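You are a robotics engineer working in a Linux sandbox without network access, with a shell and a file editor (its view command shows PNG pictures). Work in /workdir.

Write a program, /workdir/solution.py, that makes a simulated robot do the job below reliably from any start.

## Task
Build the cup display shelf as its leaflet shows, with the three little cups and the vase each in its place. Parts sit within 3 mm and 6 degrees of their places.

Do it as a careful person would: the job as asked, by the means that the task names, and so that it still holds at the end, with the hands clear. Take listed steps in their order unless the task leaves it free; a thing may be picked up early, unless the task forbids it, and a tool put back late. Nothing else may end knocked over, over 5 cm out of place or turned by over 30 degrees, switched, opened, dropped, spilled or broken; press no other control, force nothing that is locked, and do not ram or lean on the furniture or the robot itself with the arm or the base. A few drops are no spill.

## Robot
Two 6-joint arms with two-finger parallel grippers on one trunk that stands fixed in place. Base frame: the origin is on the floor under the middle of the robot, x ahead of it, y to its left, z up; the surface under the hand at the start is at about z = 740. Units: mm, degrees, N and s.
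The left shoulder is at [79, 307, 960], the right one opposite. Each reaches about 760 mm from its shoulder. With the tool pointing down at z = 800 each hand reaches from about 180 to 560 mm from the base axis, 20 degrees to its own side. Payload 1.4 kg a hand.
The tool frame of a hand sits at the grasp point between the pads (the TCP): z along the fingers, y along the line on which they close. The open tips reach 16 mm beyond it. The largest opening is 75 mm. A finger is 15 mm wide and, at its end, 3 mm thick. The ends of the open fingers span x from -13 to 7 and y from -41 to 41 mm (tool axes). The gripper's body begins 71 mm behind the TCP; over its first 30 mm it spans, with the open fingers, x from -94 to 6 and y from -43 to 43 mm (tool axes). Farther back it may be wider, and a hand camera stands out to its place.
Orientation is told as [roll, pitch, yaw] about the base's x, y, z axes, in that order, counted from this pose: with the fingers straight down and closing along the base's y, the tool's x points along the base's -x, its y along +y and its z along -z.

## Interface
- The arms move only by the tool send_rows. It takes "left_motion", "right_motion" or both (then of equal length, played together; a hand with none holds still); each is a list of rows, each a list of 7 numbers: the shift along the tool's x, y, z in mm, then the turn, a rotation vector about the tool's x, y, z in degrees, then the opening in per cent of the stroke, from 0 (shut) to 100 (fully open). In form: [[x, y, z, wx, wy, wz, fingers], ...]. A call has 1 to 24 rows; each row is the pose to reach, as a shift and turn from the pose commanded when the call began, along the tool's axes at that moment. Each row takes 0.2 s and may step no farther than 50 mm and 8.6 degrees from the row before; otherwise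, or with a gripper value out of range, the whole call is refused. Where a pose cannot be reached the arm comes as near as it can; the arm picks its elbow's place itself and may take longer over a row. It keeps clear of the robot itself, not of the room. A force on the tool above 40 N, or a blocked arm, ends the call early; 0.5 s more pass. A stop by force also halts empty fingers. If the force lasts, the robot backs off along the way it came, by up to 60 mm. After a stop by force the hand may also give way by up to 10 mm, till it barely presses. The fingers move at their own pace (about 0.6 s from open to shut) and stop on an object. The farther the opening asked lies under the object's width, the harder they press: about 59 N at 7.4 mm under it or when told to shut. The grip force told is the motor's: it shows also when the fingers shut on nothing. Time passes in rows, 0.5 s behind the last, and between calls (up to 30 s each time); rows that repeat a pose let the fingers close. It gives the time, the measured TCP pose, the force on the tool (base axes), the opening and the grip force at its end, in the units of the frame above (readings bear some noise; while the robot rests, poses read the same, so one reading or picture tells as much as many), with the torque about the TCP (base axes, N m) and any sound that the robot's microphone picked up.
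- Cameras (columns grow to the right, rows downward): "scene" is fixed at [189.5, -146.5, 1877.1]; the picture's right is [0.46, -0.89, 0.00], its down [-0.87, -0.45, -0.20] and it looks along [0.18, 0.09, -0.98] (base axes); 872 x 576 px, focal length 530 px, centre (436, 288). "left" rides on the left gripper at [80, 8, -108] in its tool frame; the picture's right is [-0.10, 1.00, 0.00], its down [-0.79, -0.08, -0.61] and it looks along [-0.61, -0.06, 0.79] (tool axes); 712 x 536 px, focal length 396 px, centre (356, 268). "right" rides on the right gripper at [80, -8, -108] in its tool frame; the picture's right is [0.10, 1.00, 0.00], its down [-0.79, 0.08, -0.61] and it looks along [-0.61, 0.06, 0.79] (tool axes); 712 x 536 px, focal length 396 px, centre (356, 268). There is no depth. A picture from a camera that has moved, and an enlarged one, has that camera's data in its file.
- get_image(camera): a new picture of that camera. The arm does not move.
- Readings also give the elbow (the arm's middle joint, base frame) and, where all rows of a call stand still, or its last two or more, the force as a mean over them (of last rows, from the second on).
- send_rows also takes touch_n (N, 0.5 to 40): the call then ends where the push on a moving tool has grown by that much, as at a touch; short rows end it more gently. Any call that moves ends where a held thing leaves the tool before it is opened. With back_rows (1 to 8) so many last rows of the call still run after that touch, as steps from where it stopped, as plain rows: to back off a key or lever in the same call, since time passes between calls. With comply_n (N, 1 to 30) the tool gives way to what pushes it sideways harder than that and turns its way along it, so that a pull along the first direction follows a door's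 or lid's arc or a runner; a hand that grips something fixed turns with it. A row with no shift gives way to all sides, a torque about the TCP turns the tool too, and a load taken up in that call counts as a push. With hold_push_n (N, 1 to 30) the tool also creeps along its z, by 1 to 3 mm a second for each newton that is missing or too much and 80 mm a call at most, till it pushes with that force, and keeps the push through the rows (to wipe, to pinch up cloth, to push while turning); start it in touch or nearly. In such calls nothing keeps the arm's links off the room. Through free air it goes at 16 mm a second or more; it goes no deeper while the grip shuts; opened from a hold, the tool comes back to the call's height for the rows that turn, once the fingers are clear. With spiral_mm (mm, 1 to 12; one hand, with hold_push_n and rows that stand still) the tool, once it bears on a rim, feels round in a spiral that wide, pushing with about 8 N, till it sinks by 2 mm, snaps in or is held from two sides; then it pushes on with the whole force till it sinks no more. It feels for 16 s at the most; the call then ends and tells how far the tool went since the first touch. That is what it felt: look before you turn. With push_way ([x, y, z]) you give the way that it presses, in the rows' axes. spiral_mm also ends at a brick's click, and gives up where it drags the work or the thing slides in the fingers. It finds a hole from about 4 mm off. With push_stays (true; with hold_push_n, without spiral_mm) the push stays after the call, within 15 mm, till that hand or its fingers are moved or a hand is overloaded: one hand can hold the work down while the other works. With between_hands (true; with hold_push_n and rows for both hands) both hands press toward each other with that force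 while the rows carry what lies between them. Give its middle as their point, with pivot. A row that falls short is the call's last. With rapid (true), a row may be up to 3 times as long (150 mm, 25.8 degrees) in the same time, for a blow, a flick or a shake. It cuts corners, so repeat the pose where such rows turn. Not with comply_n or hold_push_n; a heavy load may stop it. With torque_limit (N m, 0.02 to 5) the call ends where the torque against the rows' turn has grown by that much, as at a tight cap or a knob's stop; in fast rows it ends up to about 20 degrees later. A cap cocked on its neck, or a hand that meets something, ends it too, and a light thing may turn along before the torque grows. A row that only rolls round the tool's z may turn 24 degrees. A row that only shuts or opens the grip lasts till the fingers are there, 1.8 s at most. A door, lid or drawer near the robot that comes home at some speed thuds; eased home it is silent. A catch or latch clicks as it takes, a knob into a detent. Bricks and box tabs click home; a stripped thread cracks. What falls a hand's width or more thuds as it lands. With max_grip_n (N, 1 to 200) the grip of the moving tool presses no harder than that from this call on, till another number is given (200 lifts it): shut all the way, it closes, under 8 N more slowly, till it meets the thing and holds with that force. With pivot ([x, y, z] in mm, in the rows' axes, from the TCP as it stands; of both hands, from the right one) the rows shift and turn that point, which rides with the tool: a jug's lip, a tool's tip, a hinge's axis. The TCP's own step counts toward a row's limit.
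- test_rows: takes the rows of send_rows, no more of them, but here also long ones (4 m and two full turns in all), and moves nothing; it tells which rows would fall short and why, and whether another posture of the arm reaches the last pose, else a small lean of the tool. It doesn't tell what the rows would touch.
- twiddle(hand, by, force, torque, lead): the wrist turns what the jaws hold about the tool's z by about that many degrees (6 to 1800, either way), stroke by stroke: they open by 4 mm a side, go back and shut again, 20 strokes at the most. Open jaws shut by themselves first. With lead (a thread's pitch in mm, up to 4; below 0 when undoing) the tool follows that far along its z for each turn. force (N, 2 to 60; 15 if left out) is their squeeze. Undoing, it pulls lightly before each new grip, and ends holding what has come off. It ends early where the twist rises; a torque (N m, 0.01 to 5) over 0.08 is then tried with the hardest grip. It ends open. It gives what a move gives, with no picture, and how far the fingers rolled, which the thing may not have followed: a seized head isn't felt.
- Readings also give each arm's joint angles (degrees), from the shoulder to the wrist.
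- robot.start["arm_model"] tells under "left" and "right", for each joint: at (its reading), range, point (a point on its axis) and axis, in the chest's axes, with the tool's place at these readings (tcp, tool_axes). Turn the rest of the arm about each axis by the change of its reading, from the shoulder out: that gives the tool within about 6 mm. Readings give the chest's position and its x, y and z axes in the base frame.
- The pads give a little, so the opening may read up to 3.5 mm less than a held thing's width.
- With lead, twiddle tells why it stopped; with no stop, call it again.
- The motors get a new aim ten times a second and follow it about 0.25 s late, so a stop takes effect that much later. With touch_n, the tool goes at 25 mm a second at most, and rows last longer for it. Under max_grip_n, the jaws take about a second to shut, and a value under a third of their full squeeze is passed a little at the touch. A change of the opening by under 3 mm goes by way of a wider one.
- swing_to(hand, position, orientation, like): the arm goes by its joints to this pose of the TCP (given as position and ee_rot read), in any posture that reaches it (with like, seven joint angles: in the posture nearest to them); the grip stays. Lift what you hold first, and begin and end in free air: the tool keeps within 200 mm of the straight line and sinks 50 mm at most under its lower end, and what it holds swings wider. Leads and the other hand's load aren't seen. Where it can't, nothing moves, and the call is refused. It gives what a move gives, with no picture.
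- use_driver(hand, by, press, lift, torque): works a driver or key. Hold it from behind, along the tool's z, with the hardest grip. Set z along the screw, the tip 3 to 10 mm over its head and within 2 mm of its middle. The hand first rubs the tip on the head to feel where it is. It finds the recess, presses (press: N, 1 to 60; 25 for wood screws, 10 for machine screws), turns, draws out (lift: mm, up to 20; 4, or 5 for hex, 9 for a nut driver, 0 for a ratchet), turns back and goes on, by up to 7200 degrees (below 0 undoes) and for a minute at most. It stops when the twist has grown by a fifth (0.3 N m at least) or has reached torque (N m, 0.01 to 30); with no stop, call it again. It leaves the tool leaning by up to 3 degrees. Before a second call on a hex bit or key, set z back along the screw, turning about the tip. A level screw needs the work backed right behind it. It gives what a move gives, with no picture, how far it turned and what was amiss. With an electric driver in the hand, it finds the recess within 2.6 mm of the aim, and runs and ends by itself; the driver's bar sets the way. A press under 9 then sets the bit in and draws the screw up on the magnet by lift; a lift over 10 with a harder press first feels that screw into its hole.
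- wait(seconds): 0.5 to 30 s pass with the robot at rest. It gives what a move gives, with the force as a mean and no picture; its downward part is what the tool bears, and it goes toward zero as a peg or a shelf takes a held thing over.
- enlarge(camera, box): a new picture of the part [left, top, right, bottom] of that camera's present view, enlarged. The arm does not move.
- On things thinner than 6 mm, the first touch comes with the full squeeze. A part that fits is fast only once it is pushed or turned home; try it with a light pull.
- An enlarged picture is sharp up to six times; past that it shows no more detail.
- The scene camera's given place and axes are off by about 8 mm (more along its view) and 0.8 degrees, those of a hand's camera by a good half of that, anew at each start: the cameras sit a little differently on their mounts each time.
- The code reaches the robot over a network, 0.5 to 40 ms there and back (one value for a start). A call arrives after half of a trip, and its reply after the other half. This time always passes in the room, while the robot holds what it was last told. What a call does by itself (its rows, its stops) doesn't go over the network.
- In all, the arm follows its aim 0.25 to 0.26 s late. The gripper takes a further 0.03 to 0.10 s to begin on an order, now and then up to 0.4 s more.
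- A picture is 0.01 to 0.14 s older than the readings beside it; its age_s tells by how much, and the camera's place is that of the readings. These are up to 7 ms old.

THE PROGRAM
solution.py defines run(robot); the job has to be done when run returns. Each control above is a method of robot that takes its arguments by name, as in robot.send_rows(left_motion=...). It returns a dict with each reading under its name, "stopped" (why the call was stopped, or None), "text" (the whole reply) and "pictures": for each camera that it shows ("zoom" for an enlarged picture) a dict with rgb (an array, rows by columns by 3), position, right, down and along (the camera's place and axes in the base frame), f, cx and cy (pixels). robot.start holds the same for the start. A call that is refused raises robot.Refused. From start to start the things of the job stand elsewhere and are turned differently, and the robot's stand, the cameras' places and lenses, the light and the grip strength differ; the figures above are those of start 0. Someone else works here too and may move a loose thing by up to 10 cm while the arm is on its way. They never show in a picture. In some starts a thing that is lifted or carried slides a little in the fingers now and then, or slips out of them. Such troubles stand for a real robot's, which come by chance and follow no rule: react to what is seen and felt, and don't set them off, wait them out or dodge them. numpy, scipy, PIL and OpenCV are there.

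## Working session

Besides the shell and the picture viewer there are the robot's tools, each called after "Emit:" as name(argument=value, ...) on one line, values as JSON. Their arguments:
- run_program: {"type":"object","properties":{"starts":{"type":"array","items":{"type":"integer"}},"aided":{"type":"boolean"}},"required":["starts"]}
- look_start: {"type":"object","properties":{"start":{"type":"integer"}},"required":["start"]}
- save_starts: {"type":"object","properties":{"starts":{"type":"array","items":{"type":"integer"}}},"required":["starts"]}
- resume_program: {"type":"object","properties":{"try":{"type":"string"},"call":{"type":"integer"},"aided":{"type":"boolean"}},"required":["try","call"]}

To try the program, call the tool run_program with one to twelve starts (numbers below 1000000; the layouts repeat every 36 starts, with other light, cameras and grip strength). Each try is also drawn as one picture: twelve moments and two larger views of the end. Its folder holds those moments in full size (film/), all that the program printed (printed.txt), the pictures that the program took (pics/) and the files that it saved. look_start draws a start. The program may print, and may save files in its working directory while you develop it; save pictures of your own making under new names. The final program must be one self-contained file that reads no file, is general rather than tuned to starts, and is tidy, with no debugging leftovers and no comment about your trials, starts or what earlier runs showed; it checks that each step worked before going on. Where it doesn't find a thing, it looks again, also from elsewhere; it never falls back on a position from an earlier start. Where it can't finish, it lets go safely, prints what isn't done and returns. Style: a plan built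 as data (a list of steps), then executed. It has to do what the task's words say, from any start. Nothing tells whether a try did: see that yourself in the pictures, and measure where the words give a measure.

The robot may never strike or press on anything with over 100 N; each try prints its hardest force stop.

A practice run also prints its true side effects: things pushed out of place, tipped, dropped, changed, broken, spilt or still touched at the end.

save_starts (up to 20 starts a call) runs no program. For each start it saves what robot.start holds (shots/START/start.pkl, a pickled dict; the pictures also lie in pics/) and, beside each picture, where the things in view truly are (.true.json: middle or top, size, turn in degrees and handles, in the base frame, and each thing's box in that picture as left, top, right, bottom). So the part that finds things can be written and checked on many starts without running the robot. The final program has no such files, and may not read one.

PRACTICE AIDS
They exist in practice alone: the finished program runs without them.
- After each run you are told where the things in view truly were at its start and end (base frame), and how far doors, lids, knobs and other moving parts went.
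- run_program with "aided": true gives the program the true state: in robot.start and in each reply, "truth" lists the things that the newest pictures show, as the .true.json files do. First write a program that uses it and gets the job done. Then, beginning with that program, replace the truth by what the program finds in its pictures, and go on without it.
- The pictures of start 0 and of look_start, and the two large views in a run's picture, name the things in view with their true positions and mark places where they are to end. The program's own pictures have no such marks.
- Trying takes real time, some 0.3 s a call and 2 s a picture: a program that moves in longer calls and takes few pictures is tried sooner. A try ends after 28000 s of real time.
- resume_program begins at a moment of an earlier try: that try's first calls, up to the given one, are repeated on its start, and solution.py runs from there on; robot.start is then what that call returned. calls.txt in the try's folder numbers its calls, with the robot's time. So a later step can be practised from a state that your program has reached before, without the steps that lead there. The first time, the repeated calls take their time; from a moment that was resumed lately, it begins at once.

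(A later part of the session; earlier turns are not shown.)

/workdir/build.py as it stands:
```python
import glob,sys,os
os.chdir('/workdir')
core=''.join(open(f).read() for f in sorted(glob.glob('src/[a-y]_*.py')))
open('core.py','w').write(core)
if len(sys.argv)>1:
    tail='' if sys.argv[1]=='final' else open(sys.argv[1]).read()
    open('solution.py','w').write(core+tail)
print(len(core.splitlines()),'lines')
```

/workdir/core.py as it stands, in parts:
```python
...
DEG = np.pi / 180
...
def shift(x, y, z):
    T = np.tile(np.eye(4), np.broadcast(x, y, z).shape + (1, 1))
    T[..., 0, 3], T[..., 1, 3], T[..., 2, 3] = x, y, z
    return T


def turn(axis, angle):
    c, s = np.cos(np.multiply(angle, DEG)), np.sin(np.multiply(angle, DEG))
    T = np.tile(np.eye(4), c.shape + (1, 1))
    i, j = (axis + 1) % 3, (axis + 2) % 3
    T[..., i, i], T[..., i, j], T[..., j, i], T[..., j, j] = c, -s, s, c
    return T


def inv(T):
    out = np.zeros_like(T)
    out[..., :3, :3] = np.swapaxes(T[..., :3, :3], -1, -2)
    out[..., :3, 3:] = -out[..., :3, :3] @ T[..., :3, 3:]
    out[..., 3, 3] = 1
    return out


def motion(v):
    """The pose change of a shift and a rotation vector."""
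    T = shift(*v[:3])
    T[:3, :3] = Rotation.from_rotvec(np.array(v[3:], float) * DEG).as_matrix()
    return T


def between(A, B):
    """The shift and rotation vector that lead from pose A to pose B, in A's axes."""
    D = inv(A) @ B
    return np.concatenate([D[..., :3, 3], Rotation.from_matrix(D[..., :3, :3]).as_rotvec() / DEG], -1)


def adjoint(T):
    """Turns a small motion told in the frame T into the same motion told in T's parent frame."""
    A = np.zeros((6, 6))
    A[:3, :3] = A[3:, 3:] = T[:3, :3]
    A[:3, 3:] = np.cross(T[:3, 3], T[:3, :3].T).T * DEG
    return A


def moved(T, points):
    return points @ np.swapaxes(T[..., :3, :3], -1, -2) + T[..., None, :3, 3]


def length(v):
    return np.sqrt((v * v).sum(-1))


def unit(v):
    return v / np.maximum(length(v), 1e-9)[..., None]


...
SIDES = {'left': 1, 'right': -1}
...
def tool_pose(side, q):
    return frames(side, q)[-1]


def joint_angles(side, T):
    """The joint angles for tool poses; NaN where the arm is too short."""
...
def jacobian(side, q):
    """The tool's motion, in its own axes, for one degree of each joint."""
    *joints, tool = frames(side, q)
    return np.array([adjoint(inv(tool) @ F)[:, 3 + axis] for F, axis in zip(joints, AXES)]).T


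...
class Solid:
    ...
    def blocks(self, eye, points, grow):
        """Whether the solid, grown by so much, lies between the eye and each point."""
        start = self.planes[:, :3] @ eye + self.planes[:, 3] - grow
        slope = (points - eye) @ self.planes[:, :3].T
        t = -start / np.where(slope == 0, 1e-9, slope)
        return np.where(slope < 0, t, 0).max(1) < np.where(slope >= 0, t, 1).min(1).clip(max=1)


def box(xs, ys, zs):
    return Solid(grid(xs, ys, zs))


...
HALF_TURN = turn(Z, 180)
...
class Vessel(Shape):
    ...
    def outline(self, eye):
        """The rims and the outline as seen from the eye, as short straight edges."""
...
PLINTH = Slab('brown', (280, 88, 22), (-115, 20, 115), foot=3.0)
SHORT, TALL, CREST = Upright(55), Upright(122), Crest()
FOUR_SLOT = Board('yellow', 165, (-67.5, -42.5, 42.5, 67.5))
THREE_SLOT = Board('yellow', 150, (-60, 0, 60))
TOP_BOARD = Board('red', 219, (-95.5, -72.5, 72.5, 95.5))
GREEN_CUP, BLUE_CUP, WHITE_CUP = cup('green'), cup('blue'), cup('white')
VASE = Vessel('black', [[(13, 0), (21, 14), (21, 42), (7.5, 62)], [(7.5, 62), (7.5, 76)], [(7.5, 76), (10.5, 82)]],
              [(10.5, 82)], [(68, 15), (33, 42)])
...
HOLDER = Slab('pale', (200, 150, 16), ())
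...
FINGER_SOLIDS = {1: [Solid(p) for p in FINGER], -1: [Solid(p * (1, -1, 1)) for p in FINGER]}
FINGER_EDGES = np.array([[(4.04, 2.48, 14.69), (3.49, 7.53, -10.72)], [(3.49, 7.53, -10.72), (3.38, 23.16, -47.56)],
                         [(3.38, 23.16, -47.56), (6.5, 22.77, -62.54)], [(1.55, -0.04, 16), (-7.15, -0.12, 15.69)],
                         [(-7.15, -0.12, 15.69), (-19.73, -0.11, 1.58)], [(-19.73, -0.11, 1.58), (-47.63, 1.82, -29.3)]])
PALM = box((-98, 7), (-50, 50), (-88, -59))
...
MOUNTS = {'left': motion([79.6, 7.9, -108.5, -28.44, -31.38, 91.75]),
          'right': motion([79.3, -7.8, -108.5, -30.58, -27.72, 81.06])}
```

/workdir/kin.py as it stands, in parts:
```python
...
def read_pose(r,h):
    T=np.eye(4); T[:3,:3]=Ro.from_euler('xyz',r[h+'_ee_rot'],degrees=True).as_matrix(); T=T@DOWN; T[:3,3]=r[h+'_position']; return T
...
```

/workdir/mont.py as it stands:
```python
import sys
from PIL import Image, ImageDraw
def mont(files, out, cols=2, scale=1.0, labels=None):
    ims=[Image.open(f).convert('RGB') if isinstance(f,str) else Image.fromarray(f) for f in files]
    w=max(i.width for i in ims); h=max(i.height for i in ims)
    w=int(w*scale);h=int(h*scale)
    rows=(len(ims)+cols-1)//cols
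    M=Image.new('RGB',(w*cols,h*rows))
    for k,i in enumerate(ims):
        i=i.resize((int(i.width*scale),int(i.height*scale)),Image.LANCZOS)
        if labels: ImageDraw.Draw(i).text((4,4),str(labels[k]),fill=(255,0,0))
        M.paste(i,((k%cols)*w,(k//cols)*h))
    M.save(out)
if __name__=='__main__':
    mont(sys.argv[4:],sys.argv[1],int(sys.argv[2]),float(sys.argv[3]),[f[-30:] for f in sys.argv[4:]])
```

```bash
cd /workdir; cat > src/c_vision.py <<'E'


# ---------------------------------------------------------------- fitting shapes to pictures

RANDOM = np.random.default_rng(1)
BINS = 8
WEAKEST_EDGE = 0.3


class Picture:
    def __init__(self, data):
        self.rgb, self.f = data['rgb'], data['f']
        self.centre = np.array([data['cx'], data['cy']]) - 0.5
        self.size = np.array(self.rgb.shape[1::-1])
        mix = np.float32([[0.3, 0.5, 0.2], [1.2, 0, -1.2], [1.2, -1.2, 0]])
        self.tones = cv2.transform(np.sqrt(self.rgb.astype(np.float32) + 8), mix)
        self.edge_gaps = self.hues = None

    def pixels(self, points):
        return points[..., :2] / np.maximum(points[..., 2:], 1) * self.f + self.centre

    def rays(self, pixels):
        return np.concatenate([(pixels - self.centre) / self.f, np.ones(pixels.shape[:-1] + (1,))], -1)

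    def holds(self, points, border=4):
        uv = self.pixels(points)
        return (points[..., 2] > 25) & ((uv > border) & (uv < self.size - 1 - border)).all(-1)

    def cells(self, pixels):
        uv = (pixels + 0.5).astype(np.int32)
        return uv[..., 1].clip(0, self.size[1] - 1), uv[..., 0].clip(0, self.size[0] - 1)

    def gap_to_edge(self, pixels, normals):
        """How many pixels away the nearest edge with about that normal is."""
        if self.edge_gaps is None:
            smooth = cv2.GaussianBlur(self.tones, (0, 0), 0.9)
            dx, dy = [(cv2.Sobel(smooth, -1, *d) * 25).astype(np.int16) for d in ((1, 0), (0, 1))]
            rows, cols = np.nonzero(cv2.Canny(dx, dy, 24, 44, L2gradient=True))
            slope = dx[rows, cols].astype(float) + 1j * dy[rows, cols]
            angle = np.angle((slope ** 2).sum(1)) / (2 * np.pi) * BINS
            self.edge_gaps = np.empty((BINS,) + self.rgb.shape[:2], np.float16)
            for b in range(BINS):
                blank = np.ones(self.rgb.shape[:2], np.uint8)
                near = np.abs((angle - b + BINS / 2) % BINS - BINS / 2) < 0.95
                blank[rows[near], cols[near]] = 0
                self.edge_gaps[b] = cv2.distanceTransform(blank, cv2.DIST_L2, 3).clip(max=99)
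        bins = np.rint(np.arctan2(normals[..., 1], normals[..., 0]) / np.pi * BINS).astype(int) % BINS
        return self.edge_gaps[(bins, *self.cells(pixels))].astype(np.float32)

    def nearest_edge(self, pixels, normals, reach):
        """The offset along each normal to the likeliest edge, and that edge's strength."""
        steps = np.arange(-reach - 1.25, reach + 1.3, 0.5)
        along = normals[:, None, ::-1] * (-1, 1)
        line = pixels[:, None] + normals[:, None] * steps[:, None]
        strips = [cv2.remap(self.tones, (line + along * k).astype(np.float32), None, cv2.INTER_CUBIC,
                            borderMode=cv2.BORDER_REPLICATE) for k in (-1.5, 0, 1.5)]
        profile = sum(strips) / 3
        rise = length(profile[:, 3:] - profile[:, :-3])
        askew = length(strips[2] - strips[0])
        steps = (steps[3:] + steps[:-3])[1:-1] / 2
        before, peak, after = rise[:, :-2], rise[:, 1:-1], rise[:, 2:]
        strength = (peak - (askew[:, 2:-3] + askew[:, 3:-2]) / 2) * ((peak >= before) & (peak > after))
        merit = np.sqrt(strength.clip(0, 2.5)) * np.exp(-0.5 * (steps / (0.6 * reach)) ** 2)
        best = np.arange(len(pixels)), merit.argmax(1)
        bend = np.minimum(before[best] - 2 * peak[best] + after[best], -1e-6)
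        return steps[best[1]] + (0.25 * (before[best] - after[best]) / bend).clip(-0.3, 0.3), strength[best]


class Screens:
    """Things that hide others from a camera: posed solids, each grown by a margin, and balls."""

    def __init__(self, solids=(), balls=np.zeros((0, 4))):
        self.solids = [(s, inv(T), grow) for s, T, grow in solids]
        self.bounds = np.array([[*moved(T, s.centre[None])[0], s.radius + max(grow, 0)] for s, T, grow in solids])
        self.balls = balls

    def hide(self, eye, points):
        hidden = self.crossed(self.balls, eye, points).any(0)
        if self.solids:
            for (solid, T, grow), near in zip(self.solids, self.crossed(self.bounds, eye, points)):
                near &= ~hidden
                if near.any():
                    hidden[near] = solid.blocks(moved(T, eye[None])[0], moved(T, points[near]), grow)
        return hidden

    @staticmethod
    def crossed(balls, eye, points):
        far, centres = length(points - eye), balls[:, :3] - eye
        ahead = centres @ ((points - eye) / far[:, None]).T
        t = ahead.clip(0, far)
        return (centres ** 2).sum(1)[:, None] - 2 * t * ahead + t * t < balls[:, 3:] ** 2


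class Sight:
    """A rigid group of shapes before a camera.  Its pose is told in the camera's frame.

    around: screens in the group's frame; fixed: screens in the camera's frame.
    """

    def __init__(self, picture, group, around=Screens(), fixed=Screens()):
        self.picture, self.group, self.around, self.fixed = picture, group, around, fixed
        self.own = Screens([(s, T, -0.9 if shape.profile is not None else -0.35)
                            for shape, T in group for s in shape.solids])

    def shown(self, pose, points):
        eye, keep = inv(pose)[:3, 3], self.picture.holds(moved(pose, points))
        keep[keep] = ~self.fixed.hide(np.zeros(3), moved(pose, points[keep]))
        for screens in (self.own, self.around):
            keep[keep] = ~screens.hide(eye, points[keep])
        return keep

    def samples(self, pose, most=500):
        """Visible points on the edges, the edges' directions there and the edges' numbers."""
        edges, numbers = [], []
        for shape, T in self.group:
            turned = shape.profile is not None
            lines = shape.outline(inv(pose @ T)[:3, 3]) if turned else shape.edges
            edges.append(moved(T, lines))
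            numbers.append(len(numbers) * 1000 + np.arange(len(lines)) // (7 if turned else 1))
        edges, numbers = np.concatenate(edges), np.concatenate(numbers)
        ends = self.picture.pixels(moved(pose, edges))
        long = length(ends[:, 1] - ends[:, 0]).clip(1e-3, 900)
        counts = np.where(long > 2, np.maximum(long / max(5, long.sum() / most / 2), 1), 0).astype(int)
        which = np.repeat(np.arange(len(edges)), counts)
        share = (np.arange(len(which)) - (np.cumsum(counts) - counts)[which] + 0.5) / counts[which]
        ways = edges[which, 1] - edges[which, 0]
        points = edges[which, 0] + share[:, None] * ways
        keep = self.shown(pose, points)
        return points[keep], unit(ways[keep]), numbers[which][keep]

    def project(self, pose, points, ways):
        """Pixels, edge normals and how the pixels follow a small motion of the group."""
        local = moved(pose, points)
        pixels = self.picture.pixels(local)
        normals = unit(self.picture.pixels(moved(pose, points + ways * 0.1)) - pixels)[:, ::-1] * (-1, 1)
        lens = np.zeros((len(points), 2, 3))
        lens[:, 0, 0] = lens[:, 1, 1] = 1
        lens[:, :, 2] = -local[:, :2] / local[:, 2:]
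        slide = (lens * (self.picture.f / local[:, 2, None, None])) @ pose[:3, :3]
        return pixels, normals, np.concatenate([slide, np.cross(points[:, None], slide) * DEG], 2)

    def search(self, pose, root):
        """The likeliest motion of the group, in standard deviations, by a narrowing random search."""
        points, ways, _ = self.samples(pose, 120)
        best = np.zeros(root.shape[1])
        if len(points) < 6:
            return best
        pixels, normals, follow = self.project(pose, points, ways)
        follow = (follow @ root).reshape(-1, len(best))
        spread = follow.T @ follow / len(points)
        scale = np.sqrt(np.trace(spread))
        if scale < 1.2:
            return best
        tries = RANDOM.normal(size=(int(np.clip(scale * 150, 300, 2500)), len(best))) * 1.2
        tries[0], blur = 0, max(scale / 5, 1.5)
        while True:
            gaps = self.picture.gap_to_edge(pixels + (tries @ follow.T).reshape(len(tries), -1, 2), normals)
            merit = 70 * (1 / (1 + (gaps / blur) ** 2)).mean(1) - 0.5 * (tries ** 2).sum(1)
            if blur < 1.0:
                return tries[merit.argmax()]
            seeds = tries[np.argsort(-merit)[:20]]
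            step = np.linalg.cholesky(np.linalg.inv(np.eye(len(best)) + spread * (2.2 / blur) ** 2))
            tries = np.r_[seeds, np.repeat(seeds, 25, 0) + RANDOM.normal(size=(500, len(best))) @ step.T]
            blur *= 0.7

    def fit(self, pose, cov):
        """Fits the edges, starting from a pose with this covariance."""
        values, vectors = np.linalg.eigh(cov)
        root = vectors * np.sqrt(values.clip(0))
        z = self.search(pose, root)
        for reach in (3.5, 2.5, 2.0):
            found = pose @ motion(root @ z)
            points, ways, numbers = self.samples(found)
            if len(points) < 10:
                return None
            pixels, normals, follow = self.project(found, points, ways)
            offsets, strength = self.picture.nearest_edge(pixels, normals, reach)
            sharp = strength > WEAKEST_EDGE
            usable = sharp & ~crowded(pixels, normals)
            slope = np.einsum('ni,nij->nj', normals, follow)
            model_error = 0.12 * self.picture.f / moved(found, points)[:, 2]
            start, rows = z, slope @ root
            for _ in range(5):
                miss = offsets - rows @ (z - start)
                trust = usable / (1 + (miss / (reach * 0.25)) ** 2) * (strength / 1.0).clip(0, 1)
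                shared = np.bincount(numbers, trust)[numbers] / 2
                weight = trust / (0.1 + np.maximum(shared, 1) * (0.06 + model_error ** 2))
                z = np.linalg.solve(np.eye(6) + (rows.T * weight) @ rows, (rows.T * weight) @ (offsets + rows @ start))
        hits = sharp & (np.abs(offsets - rows @ (z - start)) < 0.9 + model_error)
        return Fit(pose @ motion(root @ z), (slope.T * weight) @ slope, hits.mean(), len(points), length(z))


def crowded(pixels, normals):
    """Which edge points have a parallel edge so close by that the two blur into one."""
    across = np.abs(normals @ pixels.T - (normals * pixels).sum(1)[:, None])
    ways = normals[:, ::-1] * (-1, 1)
    along = np.abs(ways @ pixels.T - (ways * pixels).sum(1)[:, None])
    return ((across > 0.6) & (across < 2.6) & (along < 4) & (np.abs(normals @ normals.T) > 0.97)).any(1)


class Fit:
    """A fitted pose; match is the share of the visible edge points that lie on an edge in the picture."""

    def __init__(self, pose, information, match, count, surprise):
        self.pose, self.information, self.match, self.count, self.surprise = pose, information, match, count, surprise
E
cat > src/d_belief.py <<'E'


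# ---------------------------------------------------------------- what is believed

class Guess:
    """An estimated vector or pose.  The error of a pose is told in its own axes."""

    def __init__(self, belief, value, at):
        self.belief, self.value, self.at = belief, value, at

    def rows(self):
        return np.eye(self.at.stop - self.at.start, len(self.belief.cov), self.at.start)

    def nudge(self, change):
        self.value = self.value + change if self.value.ndim == 1 else self.value @ motion(change)

    def restart(self, value, sigma, rows=None):
        """A new value, whose error follows the other errors by these rows and has this noise of its own."""
        cov = self.belief.cov
        rows = 0 * self.rows() if rows is None else rows
        mixed = rows @ cov
        own = mixed @ rows.T + np.diag(np.square(sigma))
        cov[self.at], cov[:, self.at] = mixed, mixed.T
        cov[self.at, self.at] = own
        self.value = value

    def loosen(self, sigma):
        self.belief.cov[self.at, self.at] += np.diag(np.square(sigma))


class Belief:
    """A Kalman filter over all guesses."""

    def __init__(self):
        self.cov, self.guesses = np.zeros((0, 0)), []

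    def add(self, value, sigma):
        guess = Guess(self, np.array(value, float), slice(len(self.cov), len(self.cov) + len(sigma)))
        self.cov = np.pad(self.cov, (0, len(sigma)))
        self.guesses.append(guess)
        guess.loosen(sigma)
        return guess

    def spread(self, rows):
        return rows @ self.cov @ rows.T

    def learn(self, predict, fit):
        """Takes in a fit of the pose that predict() gives, with its rows."""
        pose, rows = predict()
        mixed, spread = self.cov @ rows.T, self.spread(rows)
        gain = mixed @ np.linalg.pinv(spread, 1e-9, hermitian=True)
        for _ in range(2):
            change = gain @ between(pose, fit.pose)
            for guess in self.guesses:
                guess.nudge(change[guess.at])
            pose = predict()[0]
        self.cov = self.cov - mixed @ np.linalg.solve(np.eye(6) + fit.information @ spread, fit.information) @ mixed.T
        self.cov = (self.cov + self.cov.T) / 2


def composed(first, second):
    """The product of two estimated poses, each given with the rows that tell its error."""
    (A, a), (B, b) = first, second
    return A @ B, adjoint(inv(B)) @ a + b


def relative(first, second):
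    """The second estimated pose as seen from the first."""
    (A, a), (B, b) = first, second
    return inv(A) @ B, b - adjoint(inv(B) @ A) @ a
E
python build.py; cat > t10.py <<'E'
from core import *
import pickle,json,sys,time
from mont import mont
import kin
np.set_printoptions(precision=2,suppress=True,linewidth=200)
NAMES={'shelf plinth':PLINTH,'short upright':SHORT,'tall upright':TALL,'four-slot board':FOUR_SLOT,'three-slot board':THREE_SLOT,'long top board':TOP_BOARD,'end crest':CREST,'thimble cup':WHITE_CUP,'little vase':VASE,'slotted parts holder':HOLDER}
def truth(n):
    out={}
    for c in ('scene','left','right'):
        for t in json.load(open(f'shots/{n}/pics/000_{c}.true.json'))['things']:
            if t['name'] in NAMES:
                s=NAMES[t['name']]; z=756 if isinstance(s,Upright) else 740+s.tenon
                out[t['name'],tuple(t['centre'])]=(s,shift(*t['centre'][:2],z)@turn(Z,t['yaw']))
    P=list(out.values())
    if not any(s is HOLDER for s,_ in P):
        U=[T for s,T in P if s is TALL]; R=U[0].copy(); R[:3,3]=np.mean([T[:3,3] for T in U],0)
        S=np.mean([T[:3,3] for s,T in P if s is SHORT],0)
        if (inv(R)@[*S,1])[1]>0: R=R@HALF_TURN
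        P.append((HOLDER,R@shift(50,-40,-16)))
    return P
class Fingers(Shape):
    def __init__(s,w):
        s.solids=[]; e=FINGER_EDGES+(0,w/2,0); s.edges=np.r_[e,e*(1,-1,1)]
def gripper(w,grow): return [(s,shift(0,k*w/2,0),grow) for k in (1,-1) for s in FINGER_SOLIDS[k]]+[(PALM,np.eye(4),grow),(box((-98,7),(-w/2-24,w/2+24),(-70,-57)),np.eye(4),grow)]
def draw(img,sight,pose,col):
    p,w,_=sight.samples(pose)
    if not len(p): return
    uv,n,_=sight.project(pose,p,w); o,st=sight.picture.nearest_edge(uv,n,2.)
    for u,a,b in zip(uv,o,st):
        cv2.circle(img,(int(u[0]*16),int(u[1]*16)),10,col if abs(a)<1 and b>WEAKEST_EDGE else (255,0,255),-1,cv2.LINE_AA,4)
if __name__=='__main__':
    L=pickle.load(open('runs/004_start3/log.pkl','rb'))
    B=Belief(); parts=[(s,B.add(T,[.6,.6,0,0,0,.5] if not isinstance(s,Upright) else [.6,.6,.05,.2,.3,1.5])) for s,T in truth(3)]
    off={h:B.add(np.zeros(6),[2.5]*6) for h in SIDES}; drift={h:B.add(np.zeros(6),[1]*6) for h in SIDES}
    mount={h:B.add(MOUNTS[h],[5,4,6,.4,.4,.4]) for h in SIDES}
    ims=[];out=[]
    for i,l in enumerate(L):
        h=l['h']
        if h=='scene': continue
        t0=time.time()
        pic=Picture(l['pic']); q=joint_angles(SIDES[h],kin.read_pose(l['last'],h)); w=l['last'][h+'_grip_width']
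        drift[h].restart(np.zeros(6),[.7]*6)
        def cam():
            a=q+off[h].value+drift[h].value
            return composed((tool_pose(SIDES[h],a),jacobian(SIDES[h],a)@(off[h].rows()+drift[h].rows())),(mount[h].value,mount[h].rows()))
        img=l['pic']['rgb'].copy(); txt=''
        if i in (0,1,11,12,23,24,25):
            pr=lambda:relative((mount[h].value,mount[h].rows()),(np.eye(4),0*mount[h].rows()))
            s=Sight(pic,[(Fingers(w),np.eye(4))]); T,H=pr(); f=s.fit(T,B.spread(H)); B.learn(pr,f); draw(img,s,f.pose,(0,255,255))
            print('  mount',between(MOUNTS[h],mount[h].value),round(f.match,2),f.count)
        fixed=Screens([(s,inv(mount[h].value)@T,g) for s,T,g in gripper(w,1.5)])
        def sight(k):
            s,g=parts[k]
            return Sight(pic,[(s,np.eye(4))],Screens([(x,inv(g.value)@o.value,-.35) for t,o in parts if o is not g for x in t.solids]),fixed)
        order=sorted([(-len(sight(k).samples(relative(cam(),(g.value,g.rows()))[0])[0]),k) for k,(s,g) in enumerate(parts)])
        for n,k in order:
            if -n<20: break
            s,g=parts[k]; pr=lambda:relative(cam(),(g.value,g.rows())); T,H=pr(); S=sight(k); f=S.fit(T,B.spread(H))
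            if f is None: continue
            txt+=f' {[a for a,b in NAMES.items() if b is s][0][:5]}:{f.match:.2f}/{f.count}/{f.surprise:.1f}'
            if f.match>.55: B.learn(pr,f)
            draw(img,S,f.pose,(0,255,0) if f.match>.55 else (255,0,0))
        e=off[h].value+drift[h].value; R=off[h].rows()+drift[h].rows()
        print(i,h[0],e,f'{time.time()-t0:.1f}s',txt); ims.append(img); out.append((i,h,q,e,B.spread(R)))
    pickle.dump((ims,out,[(g.value) for s,g in parts],{h:m.value for h,m in mount.items()}),open('tmp/t10.pkl','wb'))
E
OMP_NUM_THREADS=1 python t10.py
```

```text
624 lines
  mount [ 3.47  5.33 -8.51 -0.11  0.5  -0.01] 0.93 156
0 r [-0.97  1.19 -1.6   3.15 -0.06 -1.24] 0.3s  shelf:0.99/304/1.2 slott:0.98/141/1.5 three:0.95/151/1.3 long :0.99/157/1.3 thimb:0.65/89/1.9 short:0.81/74/2.3 short:0.67/43/1.2 four-:0.96/23/1.7 thimb:0.74/34/2.1
  mount [ 3.37  5.34 -8.54 -0.11  0.54 -0.03] 0.91 156
1 r [-0.77  1.35 -2.02  3.65 -0.13 -1.38] 0.2s  shelf:0.99/363/0.8 three:0.92/134/2.3 slott:0.97/126/0.8 thimb:0.51/89/1.0 long :0.80/90/1.0 short:0.81/77/1.3 four-:0.95/44/0.3
2 r [-1.27  1.2  -1.34  2.91 -0.28 -1.36] 0.1s  shelf:1.00/285/1.1 three:0.97/116/2.0 thimb:0.59/51/2.3 end c:0.81/42/1.7 short:0.73/41/1.3
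3 r [-1.58  1.31 -1.59  3.01 -0.14 -0.98] 0.1s  three:0.99/270/0.9 shelf:0.97/245/1.9 thimb:0.61/75/1.7 four-:1.00/26/2.3
4 r [-1.74  1.6  -2.03  3.21 -0.07 -0.79] 0.2s  shelf:1.00/240/0.7 three:0.98/200/1.6 four-:0.97/123/2.6 long :0.92/129/3.1 thimb:0.73/82/1.1
5 r [-1.32  0.98 -0.52  2.67  0.09 -0.63] 0.2s  shelf:0.99/289/2.0 three:0.99/119/1.2 four-:1.00/73/1.0 slott:0.96/24/0.5 end c:0.91/35/1.2 thimb:0.62/40/2.1 thimb:0.68/40/0.7
6 r [-1.38  0.66 -0.16  2.36  0.18 -0.92] 0.2s  shelf:1.00/306/1.5 three:0.95/136/1.7 long :0.98/140/2.7 slott:0.96/121/0.6 thimb:0.62/87/0.1 short:0.81/68/0.7 short:0.70/60/0.9 four-:0.94/54/0.6 thimb:0.83/58/0.3 thimb:0.55/53/1.1
7 r [-0.7   1.64 -2.32  3.58 -0.21 -1.45] 0.2s  shelf:0.99/322/1.8 long :0.85/237/1.7 four-:0.98/179/3.0 three:0.95/101/0.8 thimb:0.58/76/1.2 slott:0.99/75/0.6
8 r [-1.56  1.57 -1.23  3.13  0.41 -0.47] 0.2s  shelf:0.98/267/1.1 three:0.98/165/3.4 thimb:0.63/109/0.4 slott:0.93/70/1.4 four-:1.00/53/0.8 short:0.86/35/0.7
9 r [-1.08  1.3  -1.82  3.38 -0.16 -1.29] 0.2s  shelf:0.99/303/1.3 long :0.99/163/1.6 three:0.96/153/1.1 slott:0.98/140/0.4 thimb:0.64/90/0.7 short:0.85/73/0.5 short:0.73/44/0.6 thimb:0.74/34/0.4 four-:0.96/26/0.8 thimb:0.73/26/0.5
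10 r [-1.39  1.21 -1.6   3.18  0.15 -0.88] 0.1s  shelf:0.99/351/0.5
  mount [ 3.29  5.36 -8.58 -0.1   0.56 -0.04] 0.92 156
11 r [-1.07  1.25 -1.75  3.33 -0.19 -1.36] 0.2s  shelf:0.99/303/1.3 long :0.98/162/1.7 three:0.95/153/0.9 slott:0.98/140/0.4 thimb:0.63/90/0.4 short:0.86/73/0.6 short:0.70/44/0.7 thimb:0.74/34/0.5 four-:0.96/26/0.7 thimb:0.73/26/0.4
  mount [ 3.32  5.36 -8.53 -0.1   0.55 -0.04] 0.93 151
12 r [-1.11  1.25 -1.75  3.37 -0.12 -1.34] 0.2s  shelf:0.99/305/1.2 long :0.99/163/1.2 slott:0.98/135/0.9 three:0.94/128/0.6 thimb:0.59/90/0.9 short:0.81/74/0.6 four-:0.94/65/1.0 short:0.70/37/0.5 thimb:0.76/33/0.5 thimb:0.68/31/0.4
13 r [-1.1   1.15 -1.6   3.22 -0.18 -1.31] 0.2s  shelf:0.99/308/1.2 long :0.99/162/1.4 slott:0.98/135/1.0 thimb:0.57/90/0.8 three:0.96/84/0.4 four-:0.95/84/0.9 short:0.84/74/0.5 short:0.65/37/0.6 thimb:0.73/33/0.6 thimb:0.74/31/0.6
14 r [-1.1   1.21 -1.71  3.31 -0.17 -1.26] 0.2s  shelf:0.99/309/1.1 long :0.99/163/1.3 slott:0.98/135/1.0 four-:0.95/103/0.7 thimb:0.61/90/0.7 short:0.84/74/0.4 three:1.00/34/0.3 short:0.73/37/0.6 thimb:0.79/33/0.5 thimb:0.81/31/0.6
15 r [-1.08  1.18 -1.65  3.27 -0.18 -1.38] 0.2s  shelf:0.99/312/1.2 long :0.98/162/1.2 slott:0.98/135/0.9 four-:0.93/136/0.5 thimb:0.58/90/0.5 short:0.82/74/0.3 short:0.78/37/0.6 thimb:0.76/33/0.5 thimb:0.84/31/0.5
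16 r [-0.85  1.72 -2.85  4.03 -0.05 -1.6 ] 0.1s  three:0.97/216/0.9 shelf:0.99/148/2.6 slott:0.99/74/0.1 short:0.85/68/1.3 four-:0.98/51/1.0
17 r [-0.67  1.61 -1.65  2.53  0.37 -1.41] 0.1s  long :0.95/282/1.6 shelf:0.99/162/1.4 thimb:0.62/87/0.4 thimb:0.55/82/0.6 four-:0.97/76/2.0 three:0.97/35/1.0
18 r [-1.51  1.36 -1.39  1.96  0.41 -1.24] 0.1s  long :0.95/335/1.6 thimb:0.31/42/0.8 thimb:0.68/47/2.0 shelf:0.95/37/2.0
19 r [ 0.09  1.53 -2.02  3.08  0.57 -2.28] 0.1s  long :0.95/177/2.5 three:0.97/108/0.5 thimb:0.60/89/1.2 thimb:0.65/86/1.2 littl:0.62/69/1.7 shelf:0.97/38/0.8
20 r [ 0.63  2.04 -0.57  1.09  0.17 -3.15] 0.1s  long :0.98/227/2.9 three:0.98/100/3.9 thimb:0.57/87/1.0 littl:0.65/69/3.6 thimb:0.80/60/0.2
21 r [-1.38  1.66 -0.66  1.53  1.01 -1.02] 0.2s  long :0.95/320/2.5 shelf:0.96/195/2.2 three:1.00/108/1.6 thimb:0.68/90/0.4 four-:0.93/86/0.5 littl:0.71/78/1.0 thimb:0.64/28/0.6 thimb:0.79/34/0.9
22 r [-1.09  1.38 -1.27  2.97  0.07 -1.38] 0.1s  thimb:0.51/223/2.2 long :1.00/43/0.3
  mount [ 0.68  0.81 -0.77  0.08 -0.27  0.02] 0.91 171
23 l [-0.62  1.89 -2.63  3.54  2.06  2.41] 0.3s  slott:0.98/249/2.0 shelf:0.86/162/3.4 three:0.97/109/1.8 tall :0.89/96/1.4 four-:0.91/80/1.9 short:0.83/70/1.3 short:0.91/67/1.0 short:0.86/57/1.7 short:0.57/46/1.2 tall :0.87/39/0.7 end c:0.83/24/0.2
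  mount [ 0.93  0.86 -0.74  0.11 -0.36  0.05] 0.89 171
24 l [-0.4   1.92 -2.66  3.24  1.99  2.15] 0.2s  slott:0.94/216/0.7 four-:0.95/109/1.9 tall :0.92/106/3.5 tall :0.88/78/2.8 end c:0.87/69/2.2 short:0.84/69/0.9 end c:0.77/66/3.1 short:0.92/62/0.6 short:0.75/60/1.0 short:0.90/52/0.9 shelf:1.00/38/0.9
  mount [ 1.05  0.89 -0.74  0.13 -0.4   0.07] 0.89 171
25 l [-0.4   2.46 -3.46  3.11  1.6   2.45] 0.2s  slott:0.99/163/0.9 tall :0.87/115/3.4 shelf:0.96/125/2.1 four-:0.98/84/1.6 short:0.82/83/1.4 short:0.89/65/0.9 tall :0.69/45/0.8 end c:0.98/52/2.5 long :0.98/49/0.1 three:1.00/51/0.5 thimb:0.79/38/0.5
26 l [-0.43  2.54 -3.65  3.25  1.65  2.59] 0.2s  short:0.72/226/1.1 tall :0.74/243/2.9 short:0.85/213/3.5 tall :0.73/111/3.2 slott:0.88/106/1.6 shelf:0.89/57/2.8
27 l [-0.46  2.14 -0.69  1.55  2.09  2.42] 0.2s  slott:0.97/232/3.6 shelf:0.97/149/1.5 three:1.00/118/0.6 four-:0.95/98/0.5 short:0.76/78/2.0 short:0.89/74/2.0 tall :0.88/69/1.1 tall :0.93/60/1.3 short:0.77/57/0.7 short:0.90/52/0.8 end c:0.94/34/1.3
28 l [-0.47  2.56 -3.06  3.6   1.93  2.5 ] 0.2s  four-:0.97/225/0.8 slott:0.97/229/1.5 tall :0.94/101/1.2 tall :0.90/79/1.8 short:0.83/70/1.9 short:0.88/66/1.6 short:0.95/62/0.8 end c:0.84/58/3.1 short:0.89/56/0.4
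29 l [-0.1   2.68 -4.51  4.92  2.54  2.1 ] 0.2s  four-:0.91/238/1.7 shelf:0.99/143/3.0 three:0.96/132/2.5 short:0.72/82/2.3 slott:0.88/57/0.7 short:0.86/43/1.1
30 l [-0.13  2.49 -4.01  4.45  2.56  2.05] 0.1s  four-:0.95/661/2.8 short:0.55/116/0.6
31 l [-0.83  1.78 -2.39  3.11  1.77  2.38] 0.1s  slott:1.00/103/0.9 shelf:0.99/99/1.7 end c:0.88/69/2.6 short:0.78/58/1.7 short:0.84/56/3.5 three:0.93/45/0.5
32 l [-0.88  2.11 -2.54  3.08  1.79  2.21] 0.1s  end c:0.76/225/1.1
33 l [-1.78  2.89 -2.78  3.22  1.67  3.77] 0.2s  slott:0.96/202/2.2 tall :0.57/119/3.1 short:0.62/111/2.9 tall :0.82/82/1.7 end c:0.83/65/2.9 short:0.33/21/1.1 short:0.94/33/2.0
34 l [-0.87  2.69 -2.4   2.78  0.95  2.38] 0.1s  end c:0.78/192/1.9 slott:1.00/69/1.1
35 l [-1.12  1.55 -1.88  3.18  1.91  3.02] 0.2s  slott:0.89/168/2.2 tall :0.80/133/3.8 tall :0.95/96/1.9 four-:0.94/105/1.6 short:0.65/89/1.0 short:0.77/87/2.4 short:0.81/72/1.9 short:0.73/66/1.6 end c:0.79/47/0.4
36 l [-1.02  1.3  -1.63  3.1   1.81  2.91] 0.1s  tall :0.95/214/2.4 end c:0.81/160/1.7 slott:0.92/99/0.6 short:0.55/51/2.8
37 l [ 0.    2.07 -2.82  3.89  2.9   1.62] 0.1s  shelf:0.99/244/2.3 four-:0.97/200/2.2 three:0.97/115/1.0 long :0.97/102/2.3 thimb:0.71/90/0.7 slott:0.89/66/1.3
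38 l [ 0.51  2.01 -2.73  3.6   2.94  1.62] 0.1s  shelf:1.00/221/2.6 three:0.95/111/1.1 four-:0.98/161/2.2 long :0.90/21/1.2
39 l [ 0.32  2.1  -2.8   3.58  3.12  1.85] 0.1s  shelf:0.99/164/2.1
40 l [-0.28  2.33 -3.22  4.26  2.89  1.96] 0.2s  shelf:0.99/348/1.7 slott:0.99/185/1.4 three:0.97/100/2.1 thimb:0.58/74/0.2 short:0.88/82/0.6 four-:0.94/83/1.3 thimb:0.73/63/1.2 long :0.87/31/1.1 short:0.81/64/0.6
```

```bash
cd /workdir; cat > t11.py <<'E'
from core import *
import pickle
from mont import mont
np.set_printoptions(precision=2,suppress=True,linewidth=200)
ims,out,parts,mounts=pickle.load(open('tmp/t10.pkl','rb'))
mont([ims[i] for i in (0,20,22,24,26,33)],'tmp/v.png',3,0.9)
for i,h,q,e,S in out:
    if i in (10,11,12,13,14,15,22,26,30,32,34,36,39): continue
    print(i,h[0],q.round(0),e,np.sqrt(np.diag(S)))
E
python t11.py
```

```text
0 r [ 41.  34. -19. -16.   0. -41.] [-0.97  1.19 -1.6   3.15 -0.06 -1.24] [0.08 0.2  0.32 0.27 0.14 0.26]
1 r [ 40.  39. -18. -23.   0. -40.] [-0.77  1.35 -2.02  3.65 -0.13 -1.38] [0.06 0.15 0.24 0.2  0.11 0.2 ]
2 r [ 41.  39. -18. -19.   0.   3.] [-1.27  1.2  -1.34  2.91 -0.28 -1.36] [0.06 0.18 0.31 0.25 0.1  0.2 ]
3 r [ 42.  39. -19. -19.   0.  47.] [-1.58  1.31 -1.59  3.01 -0.14 -0.98] [0.07 0.16 0.27 0.21 0.12 0.19]
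4 r [ 42.  38. -18. -19.   0.  77.] [-1.74  1.6  -2.03  3.21 -0.07 -0.79] [0.06 0.13 0.21 0.17 0.11 0.17]
5 r [ 40.  11.  25. -54.   2.   6.] [-1.32  0.98 -0.52  2.67  0.09 -0.63] [0.06 0.09 0.13 0.15 0.1  0.19]
6 r [ 53.  14.  15. -42. -15. -51.] [-1.38  0.66 -0.16  2.36  0.18 -0.92] [0.06 0.09 0.13 0.14 0.1  0.2 ]
7 r [ 40.  35. -17. -19.  -1. -70.] [-0.7   1.64 -2.32  3.58 -0.21 -1.45] [0.05 0.1  0.17 0.14 0.09 0.17]
8 r [ 25.   4.  35. -60.  20.  40.] [-1.56  1.57 -1.23  3.13  0.41 -0.47] [0.07 0.09 0.12 0.14 0.1  0.19]
9 r [ 41.  34. -18. -16.   1. -40.] [-1.08  1.3  -1.82  3.38 -0.16 -1.29] [0.05 0.11 0.18 0.15 0.09 0.17]
16 r [ 28.  47. -33. -24.  -0.   2.] [-0.85  1.72 -2.85  4.03 -0.05 -1.6 ] [0.04 0.15 0.26 0.19 0.07 0.13]
17 r [  5.   5.  30. -33.  -0.  -4.] [-0.67  1.61 -1.65  2.53  0.37 -1.41] [0.08 0.12 0.13 0.1  0.07 0.16]
18 r [  6.   3.  30. -33.  -0.  83.] [-1.51  1.36 -1.39  1.96  0.41 -1.24] [0.15 0.2  0.2  0.15 0.13 0.21]
19 r [-17.  16.   9. -34.   2.  17.] [ 0.09  1.53 -2.02  3.08  0.57 -2.28] [0.06 0.17 0.19 0.14 0.08 0.13]
20 r [-30. -18.  60. -77.  18.  24.] [ 0.63  2.04 -0.57  1.09  0.17 -3.15] [0.07 0.14 0.13 0.17 0.09 0.14]
21 r [ 19.  -8.  58. -82. -10. -15.] [-1.38  1.66 -0.66  1.53  1.01 -1.02] [0.07 0.07 0.08 0.1  0.09 0.15]
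23 l [ -2.  18.  -4. -14.  -0.   1.] [-0.62  1.89 -2.63  3.54  2.06  2.41] [0.06 0.15 0.19 0.18 0.12 0.25]
24 l [ -2.  18.  -4. -15.  -0. -58.] [-0.4   1.92 -2.66  3.24  1.99  2.15] [0.06 0.12 0.16 0.14 0.1  0.18]
25 l [  19.   25.  -13.   -6.  -18. -110.] [-0.4   2.46 -3.46  3.11  1.6   2.45] [0.04 0.1  0.16 0.13 0.08 0.16]
27 l [ -3. -32.  49. -47.   1.   3.] [-0.46  2.14 -0.69  1.55  2.09  2.42] [0.1  0.1  0.08 0.09 0.12 0.2 ]
28 l [-13.  11.   2. -16.   9.  73.] [-0.47  2.56 -3.06  3.6   1.93  2.5 ] [0.08 0.1  0.14 0.12 0.1  0.18]
29 l [-14.  41. -29. -21.  -2. -15.] [-0.1   2.68 -4.51  4.92  2.54  2.1 ] [0.04 0.14 0.24 0.18 0.09 0.15]
31 l [  3.  14.  27. -31.   0.  -4.] [-0.83  1.78 -2.39  3.11  1.77  2.38] [0.06 0.11 0.12 0.11 0.07 0.17]
33 l [ 10.  -4.  44. -40.  -0.  79.] [-1.78  2.89 -2.78  3.22  1.67  3.77] [0.09 0.1  0.12 0.12 0.09 0.18]
35 l [ 21.  16.   6. -37.  -5. -20.] [-1.12  1.55 -1.88  3.18  1.91  3.02] [0.04 0.09 0.12 0.11 0.08 0.15]
37 l [-41.  37. -18. -19.  -1.  -4.] [ 0.    2.07 -2.82  3.89  2.9   1.62] [0.04 0.11 0.18 0.15 0.07 0.15]
38 l [-42.  37. -18. -19.  -1. -48.] [ 0.51  2.01 -2.73  3.6   2.94  1.62] [0.04 0.16 0.29 0.22 0.08 0.15]
40 l [-41.  37. -18. -19.  -0.  40.] [-0.28  2.33 -3.22  4.26  2.89  1.96] [0.04 0.09 0.15 0.13 0.07 0.15]
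```

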